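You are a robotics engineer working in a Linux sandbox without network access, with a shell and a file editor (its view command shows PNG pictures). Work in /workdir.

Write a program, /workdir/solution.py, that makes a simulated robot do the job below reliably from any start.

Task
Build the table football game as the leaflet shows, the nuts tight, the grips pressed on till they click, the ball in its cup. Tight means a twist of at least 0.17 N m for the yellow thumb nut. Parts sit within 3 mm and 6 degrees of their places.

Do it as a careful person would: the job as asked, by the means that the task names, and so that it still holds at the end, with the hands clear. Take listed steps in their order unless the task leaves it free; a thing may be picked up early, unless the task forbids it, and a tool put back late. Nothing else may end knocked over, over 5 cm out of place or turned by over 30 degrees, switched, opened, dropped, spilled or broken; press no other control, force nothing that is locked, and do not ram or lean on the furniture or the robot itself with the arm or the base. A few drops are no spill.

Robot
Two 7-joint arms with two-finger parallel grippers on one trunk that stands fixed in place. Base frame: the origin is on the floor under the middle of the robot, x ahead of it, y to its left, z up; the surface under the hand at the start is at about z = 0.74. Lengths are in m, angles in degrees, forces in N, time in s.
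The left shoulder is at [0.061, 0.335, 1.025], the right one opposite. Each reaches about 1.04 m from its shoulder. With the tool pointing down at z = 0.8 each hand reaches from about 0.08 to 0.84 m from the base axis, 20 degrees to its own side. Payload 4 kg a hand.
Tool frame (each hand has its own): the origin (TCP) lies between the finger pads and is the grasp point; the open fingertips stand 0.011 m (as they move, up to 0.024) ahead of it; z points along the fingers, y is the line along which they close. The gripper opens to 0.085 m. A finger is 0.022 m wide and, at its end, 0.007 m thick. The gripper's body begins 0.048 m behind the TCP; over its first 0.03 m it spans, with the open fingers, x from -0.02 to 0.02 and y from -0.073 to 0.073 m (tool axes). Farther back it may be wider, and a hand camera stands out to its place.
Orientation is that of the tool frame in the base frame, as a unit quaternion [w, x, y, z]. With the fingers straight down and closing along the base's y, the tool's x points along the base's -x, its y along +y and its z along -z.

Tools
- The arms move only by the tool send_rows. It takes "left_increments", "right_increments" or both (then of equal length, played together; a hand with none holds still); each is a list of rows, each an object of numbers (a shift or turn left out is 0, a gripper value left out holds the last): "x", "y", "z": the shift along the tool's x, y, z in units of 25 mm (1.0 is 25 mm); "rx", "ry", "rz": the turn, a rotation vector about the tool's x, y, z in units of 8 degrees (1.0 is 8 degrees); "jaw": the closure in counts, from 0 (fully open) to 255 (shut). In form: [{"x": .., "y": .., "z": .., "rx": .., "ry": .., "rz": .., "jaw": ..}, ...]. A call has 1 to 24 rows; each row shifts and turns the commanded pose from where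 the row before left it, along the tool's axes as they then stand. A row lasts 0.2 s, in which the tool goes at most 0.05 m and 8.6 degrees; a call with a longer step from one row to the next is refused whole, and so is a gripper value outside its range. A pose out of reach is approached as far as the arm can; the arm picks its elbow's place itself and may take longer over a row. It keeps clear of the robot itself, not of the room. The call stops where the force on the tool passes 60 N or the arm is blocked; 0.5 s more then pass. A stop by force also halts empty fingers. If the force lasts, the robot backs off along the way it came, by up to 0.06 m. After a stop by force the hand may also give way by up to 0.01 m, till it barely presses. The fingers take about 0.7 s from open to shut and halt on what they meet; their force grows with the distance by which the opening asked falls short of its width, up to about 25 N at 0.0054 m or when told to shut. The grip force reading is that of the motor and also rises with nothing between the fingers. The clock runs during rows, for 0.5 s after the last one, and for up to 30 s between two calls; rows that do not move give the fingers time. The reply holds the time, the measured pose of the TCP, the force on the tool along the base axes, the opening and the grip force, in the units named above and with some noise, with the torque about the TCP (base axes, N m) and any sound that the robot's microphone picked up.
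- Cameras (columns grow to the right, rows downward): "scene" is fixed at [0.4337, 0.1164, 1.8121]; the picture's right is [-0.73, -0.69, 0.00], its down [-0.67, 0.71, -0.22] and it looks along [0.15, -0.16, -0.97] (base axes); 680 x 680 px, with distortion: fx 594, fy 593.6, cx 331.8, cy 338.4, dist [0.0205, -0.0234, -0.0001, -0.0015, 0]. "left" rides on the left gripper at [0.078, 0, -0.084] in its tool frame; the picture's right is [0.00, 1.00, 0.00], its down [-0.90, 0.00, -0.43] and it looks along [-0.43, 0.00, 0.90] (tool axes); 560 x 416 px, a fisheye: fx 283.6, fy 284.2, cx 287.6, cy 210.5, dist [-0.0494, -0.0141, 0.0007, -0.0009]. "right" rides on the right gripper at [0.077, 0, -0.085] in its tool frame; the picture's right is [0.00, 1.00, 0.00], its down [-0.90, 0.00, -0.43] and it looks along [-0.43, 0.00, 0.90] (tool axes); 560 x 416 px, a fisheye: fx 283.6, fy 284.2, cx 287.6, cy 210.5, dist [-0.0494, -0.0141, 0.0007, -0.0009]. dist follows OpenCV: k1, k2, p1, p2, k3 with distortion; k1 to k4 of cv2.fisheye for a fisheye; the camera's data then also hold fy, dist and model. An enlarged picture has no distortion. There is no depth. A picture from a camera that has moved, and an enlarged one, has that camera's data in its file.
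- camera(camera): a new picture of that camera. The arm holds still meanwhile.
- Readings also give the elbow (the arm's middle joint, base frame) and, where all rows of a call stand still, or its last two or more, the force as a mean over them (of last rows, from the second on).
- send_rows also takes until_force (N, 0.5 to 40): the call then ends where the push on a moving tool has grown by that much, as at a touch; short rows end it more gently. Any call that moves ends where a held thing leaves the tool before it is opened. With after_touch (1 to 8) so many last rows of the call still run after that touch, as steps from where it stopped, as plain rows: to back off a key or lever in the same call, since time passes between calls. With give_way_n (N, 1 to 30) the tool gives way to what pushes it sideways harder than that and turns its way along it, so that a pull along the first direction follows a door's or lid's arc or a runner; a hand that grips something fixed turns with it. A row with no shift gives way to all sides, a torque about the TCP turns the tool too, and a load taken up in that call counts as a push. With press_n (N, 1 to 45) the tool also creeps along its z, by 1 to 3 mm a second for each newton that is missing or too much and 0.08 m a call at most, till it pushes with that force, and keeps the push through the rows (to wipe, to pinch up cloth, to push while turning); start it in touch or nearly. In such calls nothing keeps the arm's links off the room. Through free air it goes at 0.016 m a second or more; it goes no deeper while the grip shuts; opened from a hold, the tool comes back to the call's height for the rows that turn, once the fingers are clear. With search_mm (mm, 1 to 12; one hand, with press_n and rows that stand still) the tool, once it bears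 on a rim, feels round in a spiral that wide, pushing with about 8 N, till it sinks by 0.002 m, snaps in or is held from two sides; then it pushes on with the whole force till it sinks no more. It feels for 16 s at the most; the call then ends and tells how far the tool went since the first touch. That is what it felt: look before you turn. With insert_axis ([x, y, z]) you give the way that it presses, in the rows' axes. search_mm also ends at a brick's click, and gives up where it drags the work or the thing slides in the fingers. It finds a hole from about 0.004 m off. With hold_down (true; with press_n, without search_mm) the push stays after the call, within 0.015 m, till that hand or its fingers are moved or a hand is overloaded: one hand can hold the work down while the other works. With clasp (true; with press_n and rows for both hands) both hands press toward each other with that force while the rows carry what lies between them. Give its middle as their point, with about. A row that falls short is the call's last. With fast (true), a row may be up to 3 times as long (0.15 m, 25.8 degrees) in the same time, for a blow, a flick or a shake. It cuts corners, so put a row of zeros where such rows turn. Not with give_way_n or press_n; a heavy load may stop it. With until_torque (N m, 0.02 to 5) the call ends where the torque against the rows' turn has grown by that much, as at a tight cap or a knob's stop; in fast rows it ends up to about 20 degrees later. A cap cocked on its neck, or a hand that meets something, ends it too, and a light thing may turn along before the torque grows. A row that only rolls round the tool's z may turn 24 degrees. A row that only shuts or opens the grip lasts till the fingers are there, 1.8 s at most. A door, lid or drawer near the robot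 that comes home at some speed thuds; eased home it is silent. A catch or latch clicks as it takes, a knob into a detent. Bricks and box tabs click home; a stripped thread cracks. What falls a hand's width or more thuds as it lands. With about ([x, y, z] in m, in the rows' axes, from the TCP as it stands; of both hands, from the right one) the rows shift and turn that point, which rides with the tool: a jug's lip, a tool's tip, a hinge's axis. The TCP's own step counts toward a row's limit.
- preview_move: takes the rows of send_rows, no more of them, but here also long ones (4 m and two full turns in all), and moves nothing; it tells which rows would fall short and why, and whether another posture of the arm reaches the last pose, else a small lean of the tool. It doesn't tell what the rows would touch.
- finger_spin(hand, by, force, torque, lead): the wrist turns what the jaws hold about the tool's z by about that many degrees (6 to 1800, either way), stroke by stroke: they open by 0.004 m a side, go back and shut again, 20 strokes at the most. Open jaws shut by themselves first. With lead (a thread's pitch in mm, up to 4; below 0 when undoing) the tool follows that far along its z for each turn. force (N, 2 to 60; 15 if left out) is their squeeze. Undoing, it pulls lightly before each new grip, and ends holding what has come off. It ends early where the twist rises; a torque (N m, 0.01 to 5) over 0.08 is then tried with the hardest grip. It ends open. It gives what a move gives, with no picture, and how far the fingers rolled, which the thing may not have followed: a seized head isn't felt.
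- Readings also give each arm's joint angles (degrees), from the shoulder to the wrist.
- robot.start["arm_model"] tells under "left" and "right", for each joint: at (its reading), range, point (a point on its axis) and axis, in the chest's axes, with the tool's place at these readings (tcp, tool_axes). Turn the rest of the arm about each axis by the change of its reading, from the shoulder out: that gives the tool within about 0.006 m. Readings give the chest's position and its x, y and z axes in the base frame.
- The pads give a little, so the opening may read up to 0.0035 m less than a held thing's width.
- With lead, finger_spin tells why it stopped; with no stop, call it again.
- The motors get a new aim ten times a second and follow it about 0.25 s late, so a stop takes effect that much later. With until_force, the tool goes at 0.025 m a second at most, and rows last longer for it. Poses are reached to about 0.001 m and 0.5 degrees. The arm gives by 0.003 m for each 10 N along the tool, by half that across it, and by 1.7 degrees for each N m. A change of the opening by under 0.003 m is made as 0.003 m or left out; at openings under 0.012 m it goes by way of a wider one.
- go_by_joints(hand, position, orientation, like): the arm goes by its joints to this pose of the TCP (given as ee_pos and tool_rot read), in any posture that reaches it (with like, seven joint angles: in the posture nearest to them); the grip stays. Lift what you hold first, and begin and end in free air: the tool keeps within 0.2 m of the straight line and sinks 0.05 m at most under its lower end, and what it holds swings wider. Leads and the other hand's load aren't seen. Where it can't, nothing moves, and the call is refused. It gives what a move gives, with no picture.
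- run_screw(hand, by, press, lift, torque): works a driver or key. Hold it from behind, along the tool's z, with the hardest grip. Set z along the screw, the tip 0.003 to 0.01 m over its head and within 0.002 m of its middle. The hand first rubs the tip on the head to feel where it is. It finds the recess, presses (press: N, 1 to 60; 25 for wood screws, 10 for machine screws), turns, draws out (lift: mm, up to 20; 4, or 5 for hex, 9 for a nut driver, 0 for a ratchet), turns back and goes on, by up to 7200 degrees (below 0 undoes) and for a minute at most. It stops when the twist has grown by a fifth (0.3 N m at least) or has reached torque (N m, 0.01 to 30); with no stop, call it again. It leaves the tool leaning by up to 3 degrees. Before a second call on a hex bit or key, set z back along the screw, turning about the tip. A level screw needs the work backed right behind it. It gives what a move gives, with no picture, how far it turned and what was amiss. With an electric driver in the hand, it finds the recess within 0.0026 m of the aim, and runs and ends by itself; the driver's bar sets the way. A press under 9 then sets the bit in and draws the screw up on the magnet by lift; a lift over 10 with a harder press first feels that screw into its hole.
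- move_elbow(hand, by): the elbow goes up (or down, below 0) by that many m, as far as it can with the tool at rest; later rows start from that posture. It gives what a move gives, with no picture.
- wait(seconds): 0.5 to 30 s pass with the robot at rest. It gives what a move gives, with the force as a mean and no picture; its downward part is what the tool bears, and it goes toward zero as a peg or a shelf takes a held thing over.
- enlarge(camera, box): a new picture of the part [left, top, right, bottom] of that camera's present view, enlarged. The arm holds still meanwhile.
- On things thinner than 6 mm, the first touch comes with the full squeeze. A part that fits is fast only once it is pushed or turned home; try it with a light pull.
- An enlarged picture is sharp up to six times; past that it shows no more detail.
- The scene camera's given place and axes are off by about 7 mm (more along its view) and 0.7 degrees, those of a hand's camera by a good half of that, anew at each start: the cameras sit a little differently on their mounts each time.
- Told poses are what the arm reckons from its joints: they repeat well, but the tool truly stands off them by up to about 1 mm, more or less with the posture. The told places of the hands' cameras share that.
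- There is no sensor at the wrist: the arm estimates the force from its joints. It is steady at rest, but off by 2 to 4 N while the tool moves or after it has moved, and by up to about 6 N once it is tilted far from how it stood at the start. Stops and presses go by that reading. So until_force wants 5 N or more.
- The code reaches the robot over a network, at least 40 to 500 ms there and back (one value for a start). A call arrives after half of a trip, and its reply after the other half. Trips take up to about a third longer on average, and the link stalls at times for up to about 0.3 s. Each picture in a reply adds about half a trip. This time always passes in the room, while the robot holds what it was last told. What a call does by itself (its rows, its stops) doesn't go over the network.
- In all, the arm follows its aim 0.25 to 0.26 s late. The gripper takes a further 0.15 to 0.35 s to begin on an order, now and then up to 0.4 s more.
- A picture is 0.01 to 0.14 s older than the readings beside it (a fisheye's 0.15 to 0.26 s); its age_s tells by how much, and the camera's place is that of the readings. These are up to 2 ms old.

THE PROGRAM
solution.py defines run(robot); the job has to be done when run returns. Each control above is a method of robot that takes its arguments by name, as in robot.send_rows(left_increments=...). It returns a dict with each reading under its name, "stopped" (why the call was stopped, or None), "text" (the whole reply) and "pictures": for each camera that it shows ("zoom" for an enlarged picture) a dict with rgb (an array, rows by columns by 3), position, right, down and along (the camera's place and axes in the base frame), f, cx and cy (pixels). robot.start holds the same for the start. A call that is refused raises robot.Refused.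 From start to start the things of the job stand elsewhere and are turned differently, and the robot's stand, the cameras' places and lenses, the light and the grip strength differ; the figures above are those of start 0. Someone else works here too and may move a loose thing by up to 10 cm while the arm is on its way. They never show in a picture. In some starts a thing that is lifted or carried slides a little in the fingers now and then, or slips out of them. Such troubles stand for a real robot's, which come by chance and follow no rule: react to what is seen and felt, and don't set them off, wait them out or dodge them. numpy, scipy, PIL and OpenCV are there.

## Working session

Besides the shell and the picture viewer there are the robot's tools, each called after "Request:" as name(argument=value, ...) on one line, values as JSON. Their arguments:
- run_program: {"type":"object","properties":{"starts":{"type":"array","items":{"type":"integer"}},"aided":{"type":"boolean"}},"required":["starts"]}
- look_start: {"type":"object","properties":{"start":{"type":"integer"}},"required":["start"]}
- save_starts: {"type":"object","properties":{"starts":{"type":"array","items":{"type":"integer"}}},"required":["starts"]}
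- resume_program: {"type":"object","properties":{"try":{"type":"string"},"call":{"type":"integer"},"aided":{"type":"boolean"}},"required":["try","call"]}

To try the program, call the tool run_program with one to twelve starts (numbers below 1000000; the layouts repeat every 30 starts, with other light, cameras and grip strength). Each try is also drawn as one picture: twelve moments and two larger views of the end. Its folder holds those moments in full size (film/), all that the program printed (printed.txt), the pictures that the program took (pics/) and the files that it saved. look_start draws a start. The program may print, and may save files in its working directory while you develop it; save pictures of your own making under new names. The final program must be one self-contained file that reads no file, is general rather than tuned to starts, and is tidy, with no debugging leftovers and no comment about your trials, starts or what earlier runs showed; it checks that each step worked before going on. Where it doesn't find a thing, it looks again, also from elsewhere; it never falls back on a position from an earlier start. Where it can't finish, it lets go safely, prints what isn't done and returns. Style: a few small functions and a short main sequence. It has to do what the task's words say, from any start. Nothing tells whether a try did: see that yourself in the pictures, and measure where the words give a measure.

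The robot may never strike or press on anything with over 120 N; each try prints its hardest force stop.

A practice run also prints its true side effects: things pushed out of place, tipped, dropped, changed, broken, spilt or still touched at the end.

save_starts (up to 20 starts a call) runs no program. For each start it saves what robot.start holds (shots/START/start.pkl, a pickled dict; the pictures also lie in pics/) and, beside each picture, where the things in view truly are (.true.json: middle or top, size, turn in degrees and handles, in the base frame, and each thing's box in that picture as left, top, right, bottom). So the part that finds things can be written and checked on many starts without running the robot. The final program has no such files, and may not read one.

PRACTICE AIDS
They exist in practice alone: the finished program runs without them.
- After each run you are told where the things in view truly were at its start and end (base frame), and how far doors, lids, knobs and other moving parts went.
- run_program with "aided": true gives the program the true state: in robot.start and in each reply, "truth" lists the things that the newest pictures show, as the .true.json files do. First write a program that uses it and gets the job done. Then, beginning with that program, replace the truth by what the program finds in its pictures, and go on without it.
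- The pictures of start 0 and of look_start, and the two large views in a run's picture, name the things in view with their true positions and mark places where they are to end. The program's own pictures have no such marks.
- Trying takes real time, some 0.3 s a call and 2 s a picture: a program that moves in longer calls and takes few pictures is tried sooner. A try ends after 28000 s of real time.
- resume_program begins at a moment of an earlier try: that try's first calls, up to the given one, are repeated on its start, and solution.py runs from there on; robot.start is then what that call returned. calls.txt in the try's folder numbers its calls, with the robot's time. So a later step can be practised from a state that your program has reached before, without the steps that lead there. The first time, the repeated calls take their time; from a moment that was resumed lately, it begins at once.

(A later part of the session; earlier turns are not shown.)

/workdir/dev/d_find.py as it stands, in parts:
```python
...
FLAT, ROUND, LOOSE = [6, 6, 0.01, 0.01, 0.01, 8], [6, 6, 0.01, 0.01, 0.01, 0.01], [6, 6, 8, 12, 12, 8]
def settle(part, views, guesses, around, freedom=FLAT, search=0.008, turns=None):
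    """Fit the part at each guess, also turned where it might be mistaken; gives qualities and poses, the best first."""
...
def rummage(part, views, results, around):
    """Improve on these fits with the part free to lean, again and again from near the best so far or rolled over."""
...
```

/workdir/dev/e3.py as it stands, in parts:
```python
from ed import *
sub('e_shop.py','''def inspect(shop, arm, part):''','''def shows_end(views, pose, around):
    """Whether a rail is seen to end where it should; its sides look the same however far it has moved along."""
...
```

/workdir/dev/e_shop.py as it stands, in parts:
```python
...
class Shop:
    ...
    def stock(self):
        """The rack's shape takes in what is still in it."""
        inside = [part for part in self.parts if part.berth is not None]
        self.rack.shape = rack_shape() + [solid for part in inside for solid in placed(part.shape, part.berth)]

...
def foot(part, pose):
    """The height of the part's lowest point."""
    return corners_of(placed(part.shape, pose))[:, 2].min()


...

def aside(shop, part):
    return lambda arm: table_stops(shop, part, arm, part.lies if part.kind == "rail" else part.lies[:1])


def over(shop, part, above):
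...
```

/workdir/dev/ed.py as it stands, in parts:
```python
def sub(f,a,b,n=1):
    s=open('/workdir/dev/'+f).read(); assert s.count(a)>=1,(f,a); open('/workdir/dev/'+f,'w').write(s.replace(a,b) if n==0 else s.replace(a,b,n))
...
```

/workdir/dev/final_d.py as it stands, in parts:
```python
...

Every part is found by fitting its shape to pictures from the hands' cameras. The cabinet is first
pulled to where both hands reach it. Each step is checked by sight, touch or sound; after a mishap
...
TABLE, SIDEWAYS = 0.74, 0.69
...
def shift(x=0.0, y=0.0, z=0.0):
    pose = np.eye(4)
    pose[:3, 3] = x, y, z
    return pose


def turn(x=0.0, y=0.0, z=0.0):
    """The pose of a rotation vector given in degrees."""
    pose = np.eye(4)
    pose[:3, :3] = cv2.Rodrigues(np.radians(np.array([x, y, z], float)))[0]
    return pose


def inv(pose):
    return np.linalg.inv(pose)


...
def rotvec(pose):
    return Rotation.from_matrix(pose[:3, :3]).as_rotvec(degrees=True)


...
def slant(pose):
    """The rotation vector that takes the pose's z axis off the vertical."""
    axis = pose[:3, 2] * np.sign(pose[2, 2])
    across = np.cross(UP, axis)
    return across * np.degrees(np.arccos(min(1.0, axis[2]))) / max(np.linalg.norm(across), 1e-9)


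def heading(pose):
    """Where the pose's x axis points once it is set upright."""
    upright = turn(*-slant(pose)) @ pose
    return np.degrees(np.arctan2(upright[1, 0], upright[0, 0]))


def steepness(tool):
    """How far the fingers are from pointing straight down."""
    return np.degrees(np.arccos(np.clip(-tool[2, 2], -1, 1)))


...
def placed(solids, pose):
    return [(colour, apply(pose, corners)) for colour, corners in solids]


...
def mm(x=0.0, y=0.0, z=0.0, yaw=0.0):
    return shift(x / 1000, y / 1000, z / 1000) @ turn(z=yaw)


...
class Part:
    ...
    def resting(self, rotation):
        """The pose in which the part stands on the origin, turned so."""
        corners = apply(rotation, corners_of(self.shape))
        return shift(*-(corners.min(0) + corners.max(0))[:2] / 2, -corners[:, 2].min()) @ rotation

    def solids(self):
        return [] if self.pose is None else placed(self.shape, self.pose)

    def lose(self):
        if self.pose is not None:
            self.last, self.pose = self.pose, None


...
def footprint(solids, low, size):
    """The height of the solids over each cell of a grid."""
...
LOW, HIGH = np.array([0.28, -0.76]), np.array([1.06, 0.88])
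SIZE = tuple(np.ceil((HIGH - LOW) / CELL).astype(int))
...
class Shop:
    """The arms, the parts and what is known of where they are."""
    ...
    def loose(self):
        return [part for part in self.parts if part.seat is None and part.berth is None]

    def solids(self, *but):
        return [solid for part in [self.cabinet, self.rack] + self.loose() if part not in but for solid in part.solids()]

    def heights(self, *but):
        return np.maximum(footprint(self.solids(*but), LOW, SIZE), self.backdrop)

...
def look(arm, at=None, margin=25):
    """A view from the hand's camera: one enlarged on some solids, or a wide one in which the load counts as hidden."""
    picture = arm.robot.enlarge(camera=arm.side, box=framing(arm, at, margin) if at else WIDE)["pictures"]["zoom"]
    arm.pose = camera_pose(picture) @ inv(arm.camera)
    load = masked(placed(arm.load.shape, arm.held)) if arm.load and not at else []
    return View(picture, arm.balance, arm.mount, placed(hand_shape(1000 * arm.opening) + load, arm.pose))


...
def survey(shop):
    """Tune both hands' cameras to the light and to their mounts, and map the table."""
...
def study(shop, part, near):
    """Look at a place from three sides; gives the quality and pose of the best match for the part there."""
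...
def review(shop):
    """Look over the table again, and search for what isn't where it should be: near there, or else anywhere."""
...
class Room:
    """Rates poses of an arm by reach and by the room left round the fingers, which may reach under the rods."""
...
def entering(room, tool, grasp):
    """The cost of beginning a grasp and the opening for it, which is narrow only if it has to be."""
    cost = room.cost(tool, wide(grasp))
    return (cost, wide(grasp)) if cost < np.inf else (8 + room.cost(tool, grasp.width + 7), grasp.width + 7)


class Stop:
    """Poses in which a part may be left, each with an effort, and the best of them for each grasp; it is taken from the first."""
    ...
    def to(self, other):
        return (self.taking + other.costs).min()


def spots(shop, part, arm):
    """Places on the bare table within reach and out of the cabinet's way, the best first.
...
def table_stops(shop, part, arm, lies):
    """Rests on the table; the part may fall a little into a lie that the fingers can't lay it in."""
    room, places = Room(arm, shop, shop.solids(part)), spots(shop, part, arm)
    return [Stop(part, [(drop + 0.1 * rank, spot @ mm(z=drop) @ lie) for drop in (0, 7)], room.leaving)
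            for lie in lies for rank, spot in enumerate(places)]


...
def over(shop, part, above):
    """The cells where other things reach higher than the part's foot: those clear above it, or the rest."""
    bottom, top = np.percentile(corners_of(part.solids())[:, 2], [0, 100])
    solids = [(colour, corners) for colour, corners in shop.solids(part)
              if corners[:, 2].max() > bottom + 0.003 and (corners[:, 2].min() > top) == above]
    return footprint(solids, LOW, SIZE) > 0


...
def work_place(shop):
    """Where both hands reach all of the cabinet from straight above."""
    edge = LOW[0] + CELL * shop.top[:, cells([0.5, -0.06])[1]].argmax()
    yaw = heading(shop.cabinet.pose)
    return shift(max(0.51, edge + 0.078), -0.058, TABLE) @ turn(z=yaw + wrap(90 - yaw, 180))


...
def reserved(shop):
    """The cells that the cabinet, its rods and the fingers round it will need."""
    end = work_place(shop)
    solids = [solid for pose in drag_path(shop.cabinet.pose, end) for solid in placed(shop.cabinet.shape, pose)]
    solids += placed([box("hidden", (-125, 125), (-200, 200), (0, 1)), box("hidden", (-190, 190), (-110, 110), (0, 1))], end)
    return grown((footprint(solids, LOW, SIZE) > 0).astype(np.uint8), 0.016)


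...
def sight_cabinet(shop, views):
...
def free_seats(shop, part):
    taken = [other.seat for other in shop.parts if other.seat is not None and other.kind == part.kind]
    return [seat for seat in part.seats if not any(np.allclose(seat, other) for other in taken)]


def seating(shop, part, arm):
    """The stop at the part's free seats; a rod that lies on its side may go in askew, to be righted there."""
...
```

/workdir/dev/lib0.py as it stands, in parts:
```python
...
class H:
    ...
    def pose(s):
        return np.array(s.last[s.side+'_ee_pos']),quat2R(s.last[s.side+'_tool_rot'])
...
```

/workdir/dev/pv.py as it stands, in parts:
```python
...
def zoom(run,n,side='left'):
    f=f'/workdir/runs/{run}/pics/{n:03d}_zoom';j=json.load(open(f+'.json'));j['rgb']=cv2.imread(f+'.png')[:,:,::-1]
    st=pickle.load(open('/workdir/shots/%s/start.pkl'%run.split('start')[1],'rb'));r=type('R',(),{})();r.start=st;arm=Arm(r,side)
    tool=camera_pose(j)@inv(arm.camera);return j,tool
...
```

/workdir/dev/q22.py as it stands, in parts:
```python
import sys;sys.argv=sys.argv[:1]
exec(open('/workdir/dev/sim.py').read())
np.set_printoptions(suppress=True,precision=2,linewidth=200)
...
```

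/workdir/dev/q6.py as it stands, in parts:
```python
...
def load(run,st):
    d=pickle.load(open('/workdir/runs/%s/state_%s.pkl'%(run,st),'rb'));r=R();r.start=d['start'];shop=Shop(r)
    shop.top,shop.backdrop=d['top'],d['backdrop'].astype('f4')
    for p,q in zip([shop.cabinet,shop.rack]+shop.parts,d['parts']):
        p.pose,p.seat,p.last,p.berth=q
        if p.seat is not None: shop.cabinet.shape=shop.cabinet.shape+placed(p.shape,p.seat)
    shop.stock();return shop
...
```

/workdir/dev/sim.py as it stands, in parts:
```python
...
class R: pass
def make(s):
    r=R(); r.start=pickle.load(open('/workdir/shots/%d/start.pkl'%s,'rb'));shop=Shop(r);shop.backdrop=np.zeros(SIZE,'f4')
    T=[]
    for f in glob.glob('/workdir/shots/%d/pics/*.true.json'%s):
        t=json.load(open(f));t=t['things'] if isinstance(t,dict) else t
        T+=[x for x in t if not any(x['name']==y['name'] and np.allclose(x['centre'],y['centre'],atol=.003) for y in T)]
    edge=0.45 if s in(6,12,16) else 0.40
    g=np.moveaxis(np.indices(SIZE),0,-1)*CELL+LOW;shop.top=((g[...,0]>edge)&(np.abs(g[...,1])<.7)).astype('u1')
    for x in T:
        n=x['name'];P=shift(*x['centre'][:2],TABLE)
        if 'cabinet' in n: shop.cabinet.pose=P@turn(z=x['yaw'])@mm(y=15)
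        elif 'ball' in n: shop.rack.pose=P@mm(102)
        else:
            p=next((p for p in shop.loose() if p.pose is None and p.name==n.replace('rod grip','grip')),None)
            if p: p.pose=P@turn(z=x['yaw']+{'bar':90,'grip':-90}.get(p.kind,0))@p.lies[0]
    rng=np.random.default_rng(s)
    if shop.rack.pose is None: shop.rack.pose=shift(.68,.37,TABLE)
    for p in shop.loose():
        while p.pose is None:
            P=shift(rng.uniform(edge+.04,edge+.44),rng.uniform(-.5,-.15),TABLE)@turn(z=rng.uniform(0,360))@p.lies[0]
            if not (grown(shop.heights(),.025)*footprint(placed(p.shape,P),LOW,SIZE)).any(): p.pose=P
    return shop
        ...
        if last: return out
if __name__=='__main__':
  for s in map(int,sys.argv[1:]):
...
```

```bash
cd /workdir/runs && python3 - <<'E'
import glob,re
rows=[]
for f in sorted(glob.glob('*/log.txt')):
    L=open(f).read().split('\n'); last=None; w=None
    for l in L:
        t=l.split()
        if len(t)>3 and t[2]=='feel': last=(int(t[3]),float(t[4]))
        if len(t)>4 and t[2]=='grasp' and t[4]=='goal': w=t[6]
        if len(t)>4 and t[2]=='seated' and t[4]=='goal': rows.append((f[:14],w,last,t[5]))
print(len(rows))
from collections import Counter
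print(Counter((r[1],r[2] and r[2][0]>0, r[2] and r[2][1]>2) for r in rows))
for r in rows:
    if r[2] and (r[2][0]>0 or r[2][1]>2): print(r)
E
cat 052_start236/printed.txt; sed -n 195,275p 052_start236/calls.txt | awk '{printf "%s:%s:%s ", $1,$2,substr($4,1,2)}'; sed -n '/^def rummage/,$p' ../dev/d_find.py
```

```text
186
Counter({('61', False, False): 79, ('61', True, False): 50, ('61', None, None): 33, ('42', False, False): 11, ('61', False, True): 6, ('42', None, None): 2, ('42', True, False): 2, ('42', False, True): 2, ('61', True, True): 1})
('023_start64/lo', '42', (8, -0.3182), '0.8706')
('023_start69/lo', '61', (2, -1.296), '0.9877')
('023_start76/lo', '61', (2, -0.6044), '0.8732')
('023_start78/lo', '61', (1, -0.09541), '0.88')
('024_start104/l', '61', (3, 0.1486), '0.9709')
('024_start104/l', '61', (1, -0.2656), '0.9452')
('024_start64/lo', '42', (0, 17.87), '0.8487')
('024_start92/lo', '61', (2, 0.06986), '0.9901')
('024_start92/lo', '61', (2, -0.1933), '0.9602')
('027_start66/lo', '61', (3, -0.2017), '0.931')
('027_start66/lo', '61', (1, 0.0691), '0.8776')
('029_start100/l', '61', (5, 0.07247), '0.8677')
('029_start102/l', '42', (0, 12.4), '0.7144')
('029_start109/l', '61', (3, -0.2376), '0.9299')
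('029_start109/l', '61', (4, 0.1712), '0.8506')
('029_start115/l', '61', (1, -0.3013), '0.8265')
('029_start117/l', '61', (0, 9.942), '0.9203')
('029_start117/l', '61', (5, 26.23), '0.9296')
('029_start118/l', '61', (8, 0.07434), '0.9274')
('029_start64/lo', '61', (2, 0.02136), '0.9253')
('030_start122/l', '61', (1, -0.02972), '0.8819')
('030_start123/l', '61', (8, 0.07341), '0.8599')
('030_start129/l', '61', (1, 0.2129), '0.8593')
('030_start129/l', '61', (2, 0.2239), '0.8199')
('030_start132/l', '61', (2, 0.4656), '0.9262')
('030_start135/l', '61', (2, -0.2312), '0.9265')
('030_start135/l', '61', (2, -0.1662), '0.9285')
('032_start137/l', '61', (2, 0.01679), '0.8333')
('032_start139/l', '61', (1, -0.09084), '0.9225')
('032_start139/l', '61', (1, -0.1211), '0.8827')
('032_start140/l', '61', (2, 0.5184), '0.6591')
('032_start143/l', '61', (1, -0.2501), '0.924')
('032_start143/l', '61', (0, 18.62), '0.8486')
('032_start147/l', '61', (0, 24.2), '0.9187')
('035_start150/l', '61', (1, -0.1679), '0.9233')
('035_start151/l', '61', (1, -0.1612), '0.8419')
('035_start151/l', '61', (3, 0.09058), '0.8174')
('035_start153/l', '61', (0, 15.89), '0.8638')
('035_start154/l', '42', (3, -1.58), '0.8306')
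('035_start157/l', '61', (7, -0.2806), '0.9233')
('035_start157/l', '61', (4, 0.2602), '0.9286')
('035_start160/l', '61', (2, -0.00816), '0.9285')
('040_start174/l', '61', (4, 0.4545), '0.9119')
('040_start175/l', '61', (0, 32.55), '0.8763')
('040_start177/l', '61', (4, 0.1142), '0.8284')
('040_start178/l', '61', (1, 0.1878), '0.9288')
('040_start178/l', '61', (1, -0.2964), '0.9307')
('040_start181/l', '61', (1, -0.1264), '0.8774')
('040_start182/l', '61', (15, -0.2307), '0.8495')
('040_start183/l', '61', (8, 0.1699), '0.9326')
('040_start183/l', '61', (0, 22.44), '0.8152')
('040_start184/l', '61', (2, 0.448), '0.9203')
('041_start187/l', '61', (10, 0.221), '0.9307')
('041_start189/l', '61', (8, 1.126), '0.8347')
('041_start193/l', '61', (1, 0.2902), '0.9245')
('041_start193/l', '61', (1, -0.6157), '0.9339')
('041_start194/l', '61', (3, 0.1116), '0.9231')
('041_start195/l', '61', (2, -0.1265), '0.9259')
('041_start195/l', '61', (2, -0.03121), '0.9322')
('041_start196/l', '61', (1, -0.1279), '0.8512')
('041_start197/l', '61', (1, 0.2447), '0.9332')
blue goal: the blue goal isn't seen to sit right
blue goal: the blue goal isn't where it was
blue goal: the blue goal isn't found
blue goal: no way is found to move the blue goal
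blue goal: no way is found to move the blue goal
blue goal: no way is found to move the blue goal
blue goal: no way is found to move the blue goal
blue goal: no way is found to move the blue goal
Not mounted: blue goal, red defence rod, blue attack rod, red attack rod, blue defence rod, top rail, top rail, thumb nut, thumb nut, thumb nut, thumb nut, red grip, red grip, blue grip, blue grip, red score bar, blue score bar, small ball
195:493.8:en 196:494.3:en 197:495.9:se 198:497.4:se 199:499.1:se 200:500.6:se 201:506.1:se 202:508.0:se 203:509.7:se 204:511.3:se 205:511.5:en 206:511.8:en 207:514.3:se 208:514.5:en 209:516.3:se 210:520.8:se 211:520.9:en 212:522.6:se 213:527.0:se 214:528.5:se 215:530.0:se 216:532.0:se 217:535.0:se 218:535.2:en 219:540.4:se 220:540.5:en 221:543.9:se 222:544.1:en 223:544.5:en 224:546.1:se 225:547.6:se 226:549.1:se 227:551.0:se 228:552.5:se 229:554.5:se 230:555.9:se 231:557.9:se 232:559.4:se 233:561.1:se 234:562.6:se 235:564.6:se 236:566.0:se 237:568.1:se 238:569.5:se 239:571.3:se 240:572.8:se 241:575.1:se 242:576.5:se 243:578.9:se 244:580.3:se 245:582.8:se 246:584.2:se 247:586.6:se 248:588.1:se 249:589.8:se 250:591.3:se 251:594.1:se 252:595.5:se 253:598.1:se 254:599.6:se 255:604.5:se 256:606.1:se 257:607.8:se 258:607.9:en 259:608.2:en 260:610.8:se 261:611.0:en 262:612.1:se 263:613.4:se 264:617.5:se 265:619.7:se 266:619.9:en 267:622.7:se 268:622.8:en 269:625.8:se 270:626.0:en 271:628.8:se 272:628.9:en 273:632.5:se 274:634.0:se 275:635.3:se def rummage(part, views, results, around):
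    """Improve on these fits with the part free to lean, again and again from near the best so far or rolled over."""
    dice, lever = np.random.default_rng(0), min(0.4, 0.012 / radius(part.shape))
    centre = shift(*corners_of(part.shape).mean(0))
    results = settle(part, views, [pose for _, pose in results[:10] if pose is not None], around, LOOSE, turns=1)
    for count in range(7):
        changes = [nudge(dice.normal(0, [0.004] * 3 + [0.4, lever, lever])) for _ in range(6)]
        tries = zip(results[:1] * 7, spins(45, "x")[1:]) if count == 3 else zip(results[:3] * 2, changes)
        guesses = [pose @ centre @ change @ inv(centre) for (_, pose), change in tries if pose is not None]
        results = sorted(results + settle(part, views, guesses, around, LOOSE, turns=1), key=lambda result: -result[0])
    if part.kind == "rail":
        return settle(part, views, [on_face(pose) for _, pose in results[:2] if pose is not None], around)
    return results
```

```bash
cd /workdir/dev && ls ../runs/052_start245/pics | head -8; ls ../runs/052_start245/pics | wc -l;  ls ../runs/052_start245/pics | grep png | tr '\n' ' ' | cut -c1-900; cat ../runs/052_start245/pics/$(ls ../runs/052_start245/pics | grep json | grep zoom | head -1); grep -n "enlarge" ../runs/052_start245/calls.txt | head -50 | awk '{printf "%s ", $1}'; echo; ls ../runs/052_start236/pics | grep png | tr '\n' ' '| cut -c1-1800; sed -n '/^class View/,/def project/p' b_vision.py; nproc
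```

```text
000_left.json
000_left.png
000_right.json
000_right.png
000_scene.json
000_scene.png
008_zoom.json
008_zoom.png
210
000_left.png 000_right.png 000_scene.png 008_zoom.png 010_zoom.png 013_zoom.png 015_zoom.png 018_zoom.png 023_zoom.png 026_zoom.png 028_zoom.png 035_zoom.png 037_zoom.png 040_zoom.png 042_zoom.png 045_zoom.png 050_zoom.png 053_zoom.png 055_zoom.png 063_zoom.png 065_zoom.png 071_zoom.png 080_zoom.png 092_zoom.png 094_zoom.png 097_zoom.png 099_zoom.png 105_zoom.png 107_zoom.png 109_zoom.png 111_zoom.png 114_zoom.png 116_zoom.png 118_zoom.png 124_zoom.png 130_zoom.png 146_zoom.png 150_zoom.png 152_zoom.png 158_zoom.png 160_zoom.png 162_zoom.png 164_zoom.png 168_zoom.png 170_zoom.png 172_zoom.png 174_zoom.png 176_zoom.png 181_zoom.png 183_zoom.png 191_zoom.png 193_zoom.png 195_zoom.png 197_zoom.png 201_zoom.png 203_zoom.png 205_zoom.png 207_zoom.png 209_zoom.png 211_zoom.png 213_zoom.png 221_zoom.png 223_zoom.png 225_zoom.png 227_zoom.png 230_zoom.png 232_zoom.png 235_zoom.png 237_zoom.png 2
{"position": [0.5778, -0.42, 1.0846], "right": [-0.0016, -1.0, 0.0013], "down": [-0.9011, 0.0021, 0.4336], "along": [-0.4336, -0.0005, -0.9011], "f": 220.3, "cx": 302.8, "cy": 335.1, "age_s": 0.206}6:6 8:8 10:10 12:12 14:14 18:18 20:20 22:22 27:27 29:29 31:31 33:33 35:35 39:39 41:41 43:43 49:49 51:51 56:56 63:63 73:73 75:75 77:77 79:79 84:84 86:86 88:88 90:90 92:92 94:94 96:96 101:101 106:106 120:120 124:124 126:126 131:131 133:133 135:135 137:137 140:140 142:142 144:144 146:146 148:148 152:152 154:154 161:161 163:163 165:165 
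000_left.png 000_right.png 000_scene.png 008_zoom.png 010_zoom.png 013_zoom.png 015_zoom.png 018_zoom.png 023_zoom.png 026_zoom.png 028_zoom.png 037_zoom.png 040_zoom.png 042_zoom.png 045_zoom.png 047_zoom.png 053_zoom.png 056_zoom.png 058_zoom.png 066_zoom.png 072_zoom.png 081_zoom.png 087_zoom.png 096_zoom.png 098_zoom.png 104_zoom.png 114_zoom.png 120_zoom.png 128_zoom.png 130_zoom.png 137_zoom.png 147_zoom.png 149_zoom.png 151_zoom.png 154_zoom.png 159_zoom.png 161_zoom.png 163_zoom.png 166_zoom.png 169_zoom.png 181_zoom.png 186_zoom.png 188_zoom.png 191_zoom.png 196_zoom.png 198_zoom.png 200_zoom.png 206_zoom.png 210_zoom.png 212_zoom.png 214_zoom.png 220_zoom.png 225_zoom.png 228_zoom.png 230_zoom.png 231_zoom.png 241_zoom.png 242_zoom.png 244_zoom.png 247_zoom.png 255_zoom.png 257_zoom.png 259_zoom.png 260_zoom.png 297_zoom.png 298_zoom.png 300_zoom.png 306_zoom.png 308_zoom.png 310_zoom.png 312_zoom.png 317_zoom.png 319_zoom.png 322_zoom.png 324_zoom.png 326_zoom.png 328_zoom.png 330_zoom.png 336_zoom.png 338_zoom.png 340_zoom.png 345_zoom.png 347_zoom.png 349_zoom.png 351_zoom.png 355_zoom.png 357_zoom.png 359_zoom.png 361_zoom.png 363_zoom.png 365_zoom.png 367_zoom.png 372_zoom.png 374_zoom.png 376_zoom.png 386_zoom.png 388_zoom.png 390_zoom.png 392_zoom.png 395_zoom.png 397_zoom.png 399_zoom.png 401_zoom.png 404_zoom.png 406_zoom.png 408_zoom.png 413_zoom.png 415_zoom.png 417_zoom.png 424_zoom.png 426_zoom.png 428_zoom.png 430_zoom.png 434_zoom.png 436_zoom.png 438_zoom.png 440_zoom.png 442_zoom.png 446_zoom.png 448_zoom.png 452_zoom.png 456_zoom.png 458_zoom.png 465_zoom.png 467_zoom.png 469_zoom.png 471_zoom.png 474_zoom.png 477_zoom.png 479_zoom.png 481_zoom.png 483_zoom.png 485_zoom.png 487_zoom.png 491_zoom.png 493_zoom.png 495_zoom.png 500_zoom.png 502_
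class View:
    """An enlarged picture, in units of the table's colour, with its camera's pose."""

    def __init__(self, picture, balance, mount, blind=()):
        self.rgb = (picture["rgb"] / balance).astype(np.float32)
        self.focal, self.centre = picture["f"], np.array([picture["cx"], picture["cy"]])
        self.pose = camera_pose(picture) @ mount
        self.blind = list(blind)
        self.rgb /= np.percentile(self.rgb.mean(2)[self.draw([]) == 0], 80)

    def project(self, points):
2
```

```bash
cd /workdir/dev && cat > rp.py <<'E'
import sys
exec(open('/workdir/dev/sim.py').read().split("if __name__")[0])
def _fmt(v):
    if isinstance(v, np.ndarray) and v.shape == (4, 4):
        return '[%.1f %.1f %.1f y%.1f s%.1f]' % (*(v[:3, 3] * 1000), heading(v), np.linalg.norm(slant(v)))
    if isinstance(v, (float, np.floating)): return '%.3g' % v
    if isinstance(v, tuple): return '(' + ','.join(map(_fmt, v)) + ')'
    return str(v)
def log(*a): print(*map(_fmt,a),flush=True)
travel=spread=park=lambda *a,**k:None
overhead=lambda arm,p:p
def replay(run,s):
    r=R(); r.start=pickle.load(open('/workdir/shots/%d/start.pkl'%s,'rb'))
    r.files=sorted(glob.glob('/workdir/runs/%s_start%d/pics/*zoom.png'%(run,s)),key=lambda f:int(f.split('/')[-1].split('_')[0]));r.n=0
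    def enlarge(camera,box):
        f=r.files[r.n];r.n+=1;d=json.load(open(f[:-3]+'json'));d['rgb']=cv2.imread(f)[:,:,::-1].copy()
        return {'pictures':{'zoom':d}}
    r.enlarge=enlarge
    return r,Shop(r)
E
cat > t245.py <<'E'
exec(open('rp.py').read())
r,shop=replay('052',245);_l=log;log=lambda *a:None
survey(shop);log=_l
for p in [shop.cabinet,shop.rack]+shop.loose(): log(p.name,p.pose)
p=next(p for p in shop.parts if p.name=='blue score bar');g=shop.parts[0]
r.n=20;p.lose();review(shop);log(r.n,p.pose)
g.pose=shift(.724,-.385,TABLE)@turn(z=heading(g.pose))@g.lies[0]
pickle.dump(([q.pose for q in [shop.cabinet,shop.rack]+shop.parts],shop.top,shop.backdrop),open('s245.pkl','wb'))
for arm in shop.arms.values():
    room=Room(arm,shop,shop.solids(p))
    st=Stop(p,[(0,p.pose)],lambda tool,grasp: entering(room,tool,grasp)[0])
    log(arm.side,'grasps',np.isfinite(st.costs).sum(),'spots',*spots(shop,p,arm))
im=np.dstack([shop.top*80,reserved(shop)*100,(shop.heights()>0)*200]).astype('u1')[::-1,::-1];cv2.imwrite('v.png',im)
E
cat > t236.py <<'E'
exec(open('rp.py').read())
r,shop=replay('052',236);_l=log;log=lambda *a:None
survey(shop);log=_l
pickle.dump(([q.pose for q in [shop.cabinet,shop.rack]+shop.parts],shop.top,shop.backdrop,{s:(a.mount,a.balance) for s,a in shop.arms.items()}),open('s236.pkl','wb'))
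for i,f in enumerate(r.files[:100]): print(i,f[-12:-9],end='; ')
E
time (python3 t236.py > t236.out 2>&1 & python3 t245.py; wait); cat t236.out; grep -n "enlarge" ../runs/052_start236/calls.txt | awk '{printf "%d:%s ", NR-1,$1}' | cut -d' ' -f50-100
```

```text
cabinet [724.5 65.6 740.0 y-89.3 s0.0]
rack [674.7 359.6 740.0 y-0.1 s0.0]
red goal [651.8 -176.8 740.0 y122.7 s0.0]
blue goal [841.3 -167.4 740.0 y91.9 s0.0]
top rail [480.3 33.4 746.0 y89.9 s0.0]
top rail [562.1 63.6 746.0 y90.5 s0.0]
thumb nut [604.4 -311.1 740.0 y15.7 s0.0]
thumb nut [624.3 -398.1 740.0 y45.8 s0.0]
thumb nut [560.2 -397.6 740.0 y44.9 s0.0]
thumb nut [486.2 -153.7 740.0 y45.1 s0.0]
red grip [671.8 -309.8 749.2 y-159.2 s0.0]
red grip [797.5 -232.4 749.2 y-165.3 s0.0]
blue grip [742.9 -295.9 749.2 y21.6 s0.0]
blue grip [465.2 -314.5 749.2 y-28.1 s0.0]
red score bar [551.6 -468.7 740.0 y16.0 s0.0]
blue score bar [585.9 -248.1 740.0 y-3.9 s0.0]
review cabinet 0.599
review rack 0.475
review red goal 0
review blue goal 0.78
review top rail 0.495
review top rail 0.422
review thumb nut 0.729
review thumb nut 0.718
review thumb nut 0.68
review thumb nut 0.611
review red grip 0.766
review red grip 0.782
review blue grip 0.875
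review blue grip 0.817
review red score bar 0.458
review blue score bar False
locate red goal (0.0017,[790.8 -211.9 740.0 y104.9 s0.0]) (0.00133,[797.3 -210.2 740.0 y-75.2 s0.0]) (0.0011,[806.9 -203.6 777.0 y-75.2 s90.0]) tilted (0.00177,[796.4 -208.8 794.9 y104.9 s14.2]) (0.00174,[782.1 -212.4 796.9 y107.0 s19.5])
locate red goal (0.821,[725.0 -385.6 740.0 y122.7 s0.0]) (0.465,[725.1 -385.6 792.0 y-57.2 s0.0]) (0.453,[725.2 -385.7 792.0 y122.7 s0.0]) tilted (0.824,[725.1 -385.8 739.8 y122.7 s0.3]) (0.822,[725.1 -386.0 739.9 y122.6 s0.4])
locate red goal (0.823,[724.6 -385.4 740.0 y122.8 s0.0]) (0.438,[724.9 -385.6 792.0 y122.9 s0.0]) (0.349,[711.3 -361.7 761.0 y-57.3 s90.0]) tilted (0.822,[725.3 -385.8 738.1 y122.8 s0.3]) (0.822,[725.5 -385.7 738.1 y122.7 s0.3])
locate blue score bar (0.625,[583.0 -248.6 746.8 y165.0 s90.0]) (0.373,[590.1 -222.2 775.0 y165.1 s0.0]) (0.326,[591.6 -219.8 740.0 y-15.6 s0.0]) tilted (0.639,[583.0 -248.7 746.4 y164.9 s89.0]) (0.638,[583.0 -248.7 745.8 y165.0 s89.0])
37 [583.0 -248.6 746.8 y165.0 s90.0]
left grasps 18 spots [584.0 508.0 740.0 y165.0 s0.0] [550.0 486.0 740.0 y-150.0 s0.0] [502.0 300.0 740.0 y120.0 s0.0] [550.0 486.0 740.0 y30.0 s0.0] [562.0 526.0 740.0 y-105.0 s0.0] [562.0 526.0 740.0 y75.0 s0.0] [502.0 300.0 740.0 y-60.0 s0.0] [584.0 508.0 740.0 y-15.0 s0.0]
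right grasps 64 spots [706.0 -472.0 740.0 y165.0 s0.0] [646.0 -492.0 740.0 y-150.0 s0.0] [688.0 -490.0 740.0 y120.0 s0.0] [648.0 -496.0 740.0 y-105.0 s0.0] [648.0 -496.0 740.0 y75.0 s0.0] [646.0 -492.0 740.0 y30.0 s0.0] [688.0 -490.0 740.0 y-60.0 s0.0] [706.0 -472.0 740.0 y-15.0 s0.0]
0 008; 1 010; 2 013; 3 015; 4 018; 5 023; 6 026; 7 028; 8 037; 9 040; 10 042; 11 045; 12 047; 13 053; 14 056; 15 058; 16 066; 17 072; 18 081; 19 087; 20 096; 21 098; 22 104; 23 114; 24 120; 25 128; 26 130; 27 137; 28 147; 29 149; 30 151; 31 154; 32 159; 33 161; 34 163; 35 166; 36 169; 37 181; 38 186; 39 188; 40 191; 41 196; 42 198; 43 200; 44 206; 45 210; 46 212; 47 214; 48 220; 49 225; 50 228; 51 230; 52 231; 53 241; 54 242; 55 244; 56 247; 57 255; 58 257; 59 259; 60 260; 61 297; 62 298; 63 300; 64 306; 65 308; 66 310; 67 312; 68 317; 69 319; 70 322; 71 324; 72 326; 73 328; 74 330; 75 336; 76 338; 77 340; 78 345; 79 347; 80 349; 81 351; 82 355; 83 357; 84 359; 85 361; 86 363; 87 365; 88 367; 89 372; 90 374; 91 376; 92 386; 93 388; 94 390; 95 392; 96 395; 97 397; 98 399; 99 401; 49:190:190 50:193:193 51:195:195 52:196:196 53:205:205 54:206:206 55:208:208 56:211:211 57:218:218 58:220:220 59:222:222 60:223:223 61:258:258 62:259:259 63:261:261 64:266:266 65:268:268 66:270:270 67:272:272 68:277:277 69:279:279 70:281:281 71:283:283 72:285:285 73:287:287 74:289:289 75:294:294 76:296:296 77:298:298 78:303:303 79:305:305 80:307:307 81:309:309 82:312:312 83:314:314 84:316:316 85:318:318 86:320:320 87:322:322 88:324:324 89:328:328 90:330:330 91:332:332 92:341:341 93:343:343 94:345:345 95:347:347 96:350:350 97:352:352 98:354:354 99:356:356
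real	2m31.365s
user	3m15.849s
sys	0m1.960s
```

```bash
cd /workdir/dev && cat > t245b.py <<'E'
exec(open('rp.py').read())
r,shop=replay('052',245)
poses,shop.top,shop.backdrop=pickle.load(open('s245.pkl','rb'))
for q,P in zip([shop.cabinet,shop.rack]+shop.parts,poses): q.pose=P
p=next(p for p in shop.parts if p.name=='blue score bar')
log('covered',(over(shop, p, True) * footprint(p.solids(), LOW, SIZE)).any())
for arm in shop.arms.values():
    room=Room(arm,shop,shop.solids(p))
    st=Stop(p,[(0,p.pose)],lambda tool,grasp: entering(room,tool,grasp)[0])
    stops=table_stops(shop,p,arm,p.lies)
    log(arm.side,np.round([st.to(s) for s in stops],1))
    log(' stop->upright',np.round([min(s.to(o) for o in stops[:len(stops)//3]) for s in stops],1))
    if arm.side=='right':
        for g,c in zip(p.grasps,st.costs):
            if c<np.inf: log(g.width,c,'upright steep',steepness(g.tool),steepness(p.pose@g.tool), end if 0 else '') if min(steepness(g.tool),steepness(turn(z=180)@g.tool))<63 else 0
E
cat > t236b.py <<'E'
exec(open('rp.py').read())
r,shop=replay('052',236)
poses,shop.top,shop.backdrop,cal=pickle.load(open('s236.pkl','rb'))
for q,P in zip([shop.cabinet,shop.rack]+shop.parts,poses): q.pose=P
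for s,a in shop.arms.items(): a.mount,a.balance=cal[s]
for q in shop.loose(): q.pose=None
shop.cabinet.pose=work_place(shop);arm=shop.arms['right']
r.n=57;v=[look(arm),look(arm)];sight_cabinet(shop,v)
g=shop.parts[1];seat=shop.cabinet.pose@g.seats[0]
red=shop.parts[0];red.seat=red.seats[0];shop.cabinet.shape=shop.cabinet.shape+placed(red.shape,red.seat)
log('seat',seat,'tool',arm.pose)
for hangs in ([],[(45,0),(-45,0)]):
    g.hangs=[g.resting(turn(*h)) for h in hangs];r.n=72;t=time.time()
    q,P=study(shop,g,seat);log(q,P,'rel',inv(seat)@P,rotvec(inv(seat)@P),time.time()-t)
pickle.dump((P,shop.cabinet.pose),open('g236.pkl','wb'))
E
time (python3 t236b.py > t236.out 2>&1 & python3 t245b.py; wait); cat t236.out
```

```text
covered False
left [inf inf inf inf inf inf inf inf 1.2 2.5 2.5 3.2 1.8 2.2 2.9 3.5 inf inf
 inf inf inf inf inf inf]
 stop->upright [0.1 0.2 0.3 0.4 0.5 0.6 0.7 0.8 inf inf inf inf inf inf inf inf inf inf
 inf inf inf inf inf inf]
right [ inf  inf  inf  inf  inf  inf  inf  inf  0.6  0.2  0.3  0.5  0.7  1.3
  1.2  1.6 13.1  3.9  4.   3.8  3.9  4.3  4.4 13.8]
 stop->upright [0.2 0.3 0.4 0.5 0.6 0.7 0.8 0.9 inf inf inf inf inf inf inf inf inf inf
 inf inf inf inf inf inf]
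14 1.07 upright steep 60 150 
14 2.16 upright steep 60 150 
14 1.98 upright steep 60 30 
14 1.23 upright steep 60 30 
14 1.23 upright steep 60 150 
14 1.98 upright steep 60 150 
14 2.15 upright steep 60 30 
14 1.07 upright steep 60 30 
cabinet 0.726 [515.1 -58.1 740.0 y-90.8 s0.0] [1.12698629e-01 5.12707997e+00 9.29127052e-04] -0.752
seat [513.1 -215.6 752.0 y-90.8 s0.0] tool [464.0 -58.7 919.1 y-0.5 s0.1]
locate blue goal (0.145,[523.5 -184.3 823.0 y90.9 s90.0]) (0.138,[535.1 -201.7 789.0 y102.4 s90.0]) (0.106,[511.3 -238.7 789.0 y-168.6 s90.0]) tilted (0.454,[519.7 -184.9 820.8 y-124.4 s76.2]) (0.453,[519.5 -184.8 821.1 y-124.3 s76.0])
0.454 [519.7 -184.9 820.8 y-124.4 s76.2] rel [-30.8 6.2 68.8 y-33.7 s76.2] [-122.4130718    37.06803279  -96.297216  ] 21.4
locate blue goal (0.145,[523.5 -184.3 823.0 y90.9 s90.0]) (0.138,[535.1 -201.7 789.0 y102.4 s90.0]) (0.106,[511.3 -238.7 789.0 y-168.6 s90.0]) tilted (0.454,[519.7 -184.9 820.8 y-124.4 s76.2]) (0.453,[519.5 -184.8 821.1 y-124.3 s76.0])
0.454 [519.7 -184.9 820.8 y-124.4 s76.2] rel [-30.8 6.2 68.8 y-33.7 s76.2] [-122.4130718    37.06803279  -96.297216  ] 28
real	0m50.462s
user	1m16.083s
sys	0m0.110s
```

```bash
cd /workdir/dev && cat ed.py | head -12; python3 - <<'E'
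from ed import *
sub('e_shop.py','''def aside(shop, part):
    return lambda arm: table_stops(shop, part, arm, part.lies if part.kind == "rail" else part.lies[:1])''','''def aside(shop, part):
    """Rests for a part that is in the way; one that has fallen over needn't be righted for that."""
    lies = part.lies if part.kind == "rail" or part.pose[2, 2] < 0.9 else part.lies[:1]
    return lambda arm: table_stops(shop, part, arm, lies)''')
E
cat > t245c.py <<'E'
exec(open('rp.py').read())
r,shop=replay('052',245)
poses,shop.top,shop.backdrop=pickle.load(open('s245.pkl','rb'))
for q,P in zip([shop.cabinet,shop.rack]+shop.parts,poses): q.pose=P
p=next(p for p in shop.parts if p.name=='blue score bar')
print(go(shop,p,aside(shop,p)));log(p.pose)
shop.cabinet.pose=work_place(shop)
for q in shop.parts:
    if q is p: break
    q.berth=None;q.seat=free_seats(shop,q)[0];q.pose=None;shop.cabinet.shape=shop.cabinet.shape+placed(q.shape,q.seat)
shop.stock()
print(go(shop,p,lambda arm: seating(shop,p,arm)))
E
cat > t236c.py <<'E'
exec(open('t236b.py').read().split('for hangs')[0])
r.n=72;views=[look(arm) for _ in range(3)];around=shop.solids(g)
G=[seat@mm(0,y,z)@turn(x=a)@mm(z=-26) for a in (-50,-35,35,50) for y in(-11,11) for z in (50,58)]
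res=settle(g,views,G,around,LOOSE,turns=1)
res=rummage(g,views,res,around)
for q,P in res[:3]: log(q,inv(seat)@P,rotvec(inv(seat)@P),foot(g,P)-TABLE)
E
time (python3 t236c.py > t236.out 2>&1 & python3 t245c.py; wait); cat t236.out; sed -n '/^class Plan/,/^def rummage/p' d_find.py
```

```text
def sub(f,a,b,n=1):
    s=open('/workdir/dev/'+f).read(); assert s.count(a)>=1,(f,a); open('/workdir/dev/'+f,'w').write(s.replace(a,b) if n==0 else s.replace(a,b,n))
def cut(f,a,b,new):
    s=open('/workdir/dev/'+f).read(); i=s.index(a); j=s.index(b,i) if b else len(s); open('/workdir/dev/'+f,'w').write(s[:i]+new+s[j:])
route blue score bar right 0.176 35 [537.3 -218.2 767.9 y-15.0 s0.0] [601.0 -518.0 767.9 y30.0 s0.0] True
0/0
[654.7 -507.2 746.8 y30.0 s90.0]
route blue score bar right 16.5 14 [602.1 -519.9 766.4 y120.0 s30.0] [689.3 -465.1 762.3 y-60.0 s60.0] False
route blue score bar right 0.392 14 [654.0 -508.0 784.3 y30.0 s0.0] [510.0 -204.0 848.3 y-0.0 s0.0] True
30/60>D0/0
cabinet 0.726 [515.1 -58.1 740.0 y-90.8 s0.0] [1.12698629e-01 5.12707997e+00 9.29127052e-04] -0.752
seat [513.1 -215.6 752.0 y-90.8 s0.0] tool [464.0 -58.7 919.1 y-0.5 s0.1]
0.87 [-7.2 23.0 36.8 y-4.1 s36.2] [33.66200616 13.43658983 -3.94915483] 0.0279
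0.868 [-7.3 23.1 37.0 y-4.2 s36.3] [33.67047981 13.59645637 -4.07934346] 0.028
0.867 [-7.3 23.1 37.0 y-4.2 s36.3] [33.68328559 13.58122372 -4.04597008] 0.028
class Plan:
    """What several views show of a rectangle of the table, as seen from straight above."""

    def __init__(self, views, low, high, known=()):
        self.views, self.low, self.known = views, np.array(low, float), known
        self.grid = np.stack(np.meshgrid(*(np.arange(a, b, CELL) for a, b in zip(low, high)), indexing="ij"), -1)
        self.size = self.grid.shape[:2]
        self.layers = {}

    def layer(self, colour, height):
        """How much each cell is of this colour at this height, where nothing known hides it; steep views count most."""
        if (colour, height) not in self.layers:
            points = np.dstack([self.grid, np.full(self.size, height)])
            higher = [("hidden", np.maximum(corners, [-9, -9, height])) for _, corners in self.known if corners[:, 2].max() > height]
            total, weights = 0.0, 1e-9
            for view in self.views:
                mask = cv2.erode((view.draw(higher) == 0).astype(np.float32), None, iterations=3)
                pixels, rays = view.project(points), view.pose[:3, 3] - points
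                seen = sample(mask, pixels) * ((pixels > 0) & (pixels < len(mask) - 1)).all(-1)
                weight = seen * (rays[..., 2] / np.linalg.norm(rays, axis=2)) ** 10
                total, weights = total + weight * tint(sample(view.rgb, pixels), colour), weights + weight
            self.layers[colour, height] = (total / weights).astype(np.float32)
        return self.layers[colour, height]

    def matches(self, part, lie, height, allowed, count):
        """The likeliest poses of a part that lies so on a top of this height, by how its colours fit from above."""
        shape = placed(part.shape, lie)
        colours = {colour for colour, _ in shape} - {"hidden", "wood", "white", "bright"} or {"bright"}
        yaws = np.arange(0, 360, np.clip(0.3 / radius(shape), 2, 15))
        scores = np.zeros((len(yaws),) + self.size, np.float32)
        for colour in colours:
            solids = [solid for solid in shape if solid[0] == colour]
            level = np.median([0.8 * corners[:, 2].max() + 0.2 * corners[:, 2].min() for _, corners in solids])
            layer = self.layer(colour, round(height + level, 3))
            for score, yaw in zip(scores, yaws):
                inside = stamp(solids, yaw)
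                ring = grown(inside, 0.006) - inside
                score += cv2.filter2D(layer, -1, inside / inside.sum() - ring / ring.sum()) / len(colours)
        best, poses = scores.max(0) * allowed, []
        while len(poses) < count and best.max() > 0.15:
            cell = np.unravel_index(best.argmax(), self.size)
            poses.append(shift(*self.grid[cell], height) @ turn(z=yaws[scores[:, cell[0], cell[1]].argmax()]) @ lie)
            hull = [("hidden", corners_of(placed(part.shape, poses[-1])))]
            best[grown(footprint(hull, self.low, self.size), 0.008) > 0] = 0
        return poses


def likeness(views, solids, around):
    """How well the views agree with the solids: their colour inside the outline, another just outside.

    It counts for less where most of them is hidden by known things, or can't be told from those.
    """
    inside, outside, whole = [[0.0]], [[0.0]], 1
    for view in views:
        labels, alone = view.draw(list(solids) + list(around)), view.draw(solids)
        own = np.where(alone == labels, labels, 0) * (view.draw(around) != labels)
        rim = cv2.dilate(own, None, iterations=4) * (alone == 0) * (labels != COLOURS.index("hidden"))
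        whole += np.count_nonzero(alone * (alone != COLOURS.index("hidden")))
        for number in set(np.unique(own)) - {0, COLOURS.index("hidden")}:
            inside.append(tint(view.rgb[own == number], COLOURS[number]))
            outside.append(tint(view.rgb[(rim == number) & (labels != number)], COLOURS[number]))
    inside, outside = np.concatenate(inside), np.concatenate(outside)
    return (inside.mean() - outside.mean()) * min(1, 2 * len(inside) / whole) ** 2


FLAT, ROUND, LOOSE = [6, 6, 0.01, 0.01, 0.01, 8], [6, 6, 0.01, 0.01, 0.01, 0.01], [6, 6, 8, 12, 12, 8]


def settle(part, views, guesses, around, freedom=FLAT, search=0.008, turns=None):
    """Fit the part at each guess, also turned where it might be mistaken; gives qualities and poses, the best first."""
    results, turns = [(0.0, None)], turns or {"goal": 4, "rack": 4, "grip": 2, "nut": 2}.get(part.kind, 1)
    for guess in guesses:
        corners = corners_of(placed(part.shape, guess))
        middle = shift(*(corners.min(0) + corners.max(0)) / 2)
        own = inv(middle) @ guess
        for spin in spins(360 // turns):
            pose, share, _ = fit(views, placed(part.shape, own), middle @ spin, freedom, around, search)
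            results.append((share * likeness(views, placed(part.shape, pose @ own), around), pose @ own))
    return sorted(results, key=lambda result: -result[0])


def on_face(pose):
    """The pose rolled about its x axis till a face of a square bar is down."""
    return pose @ turn(x=-wrap(np.degrees(np.arctan2(pose[2, 1], pose[2, 2])), 90))


def rummage(part, views, results, around):
real	0m26.816s
user	0m33.514s
sys	0m0.156s
```

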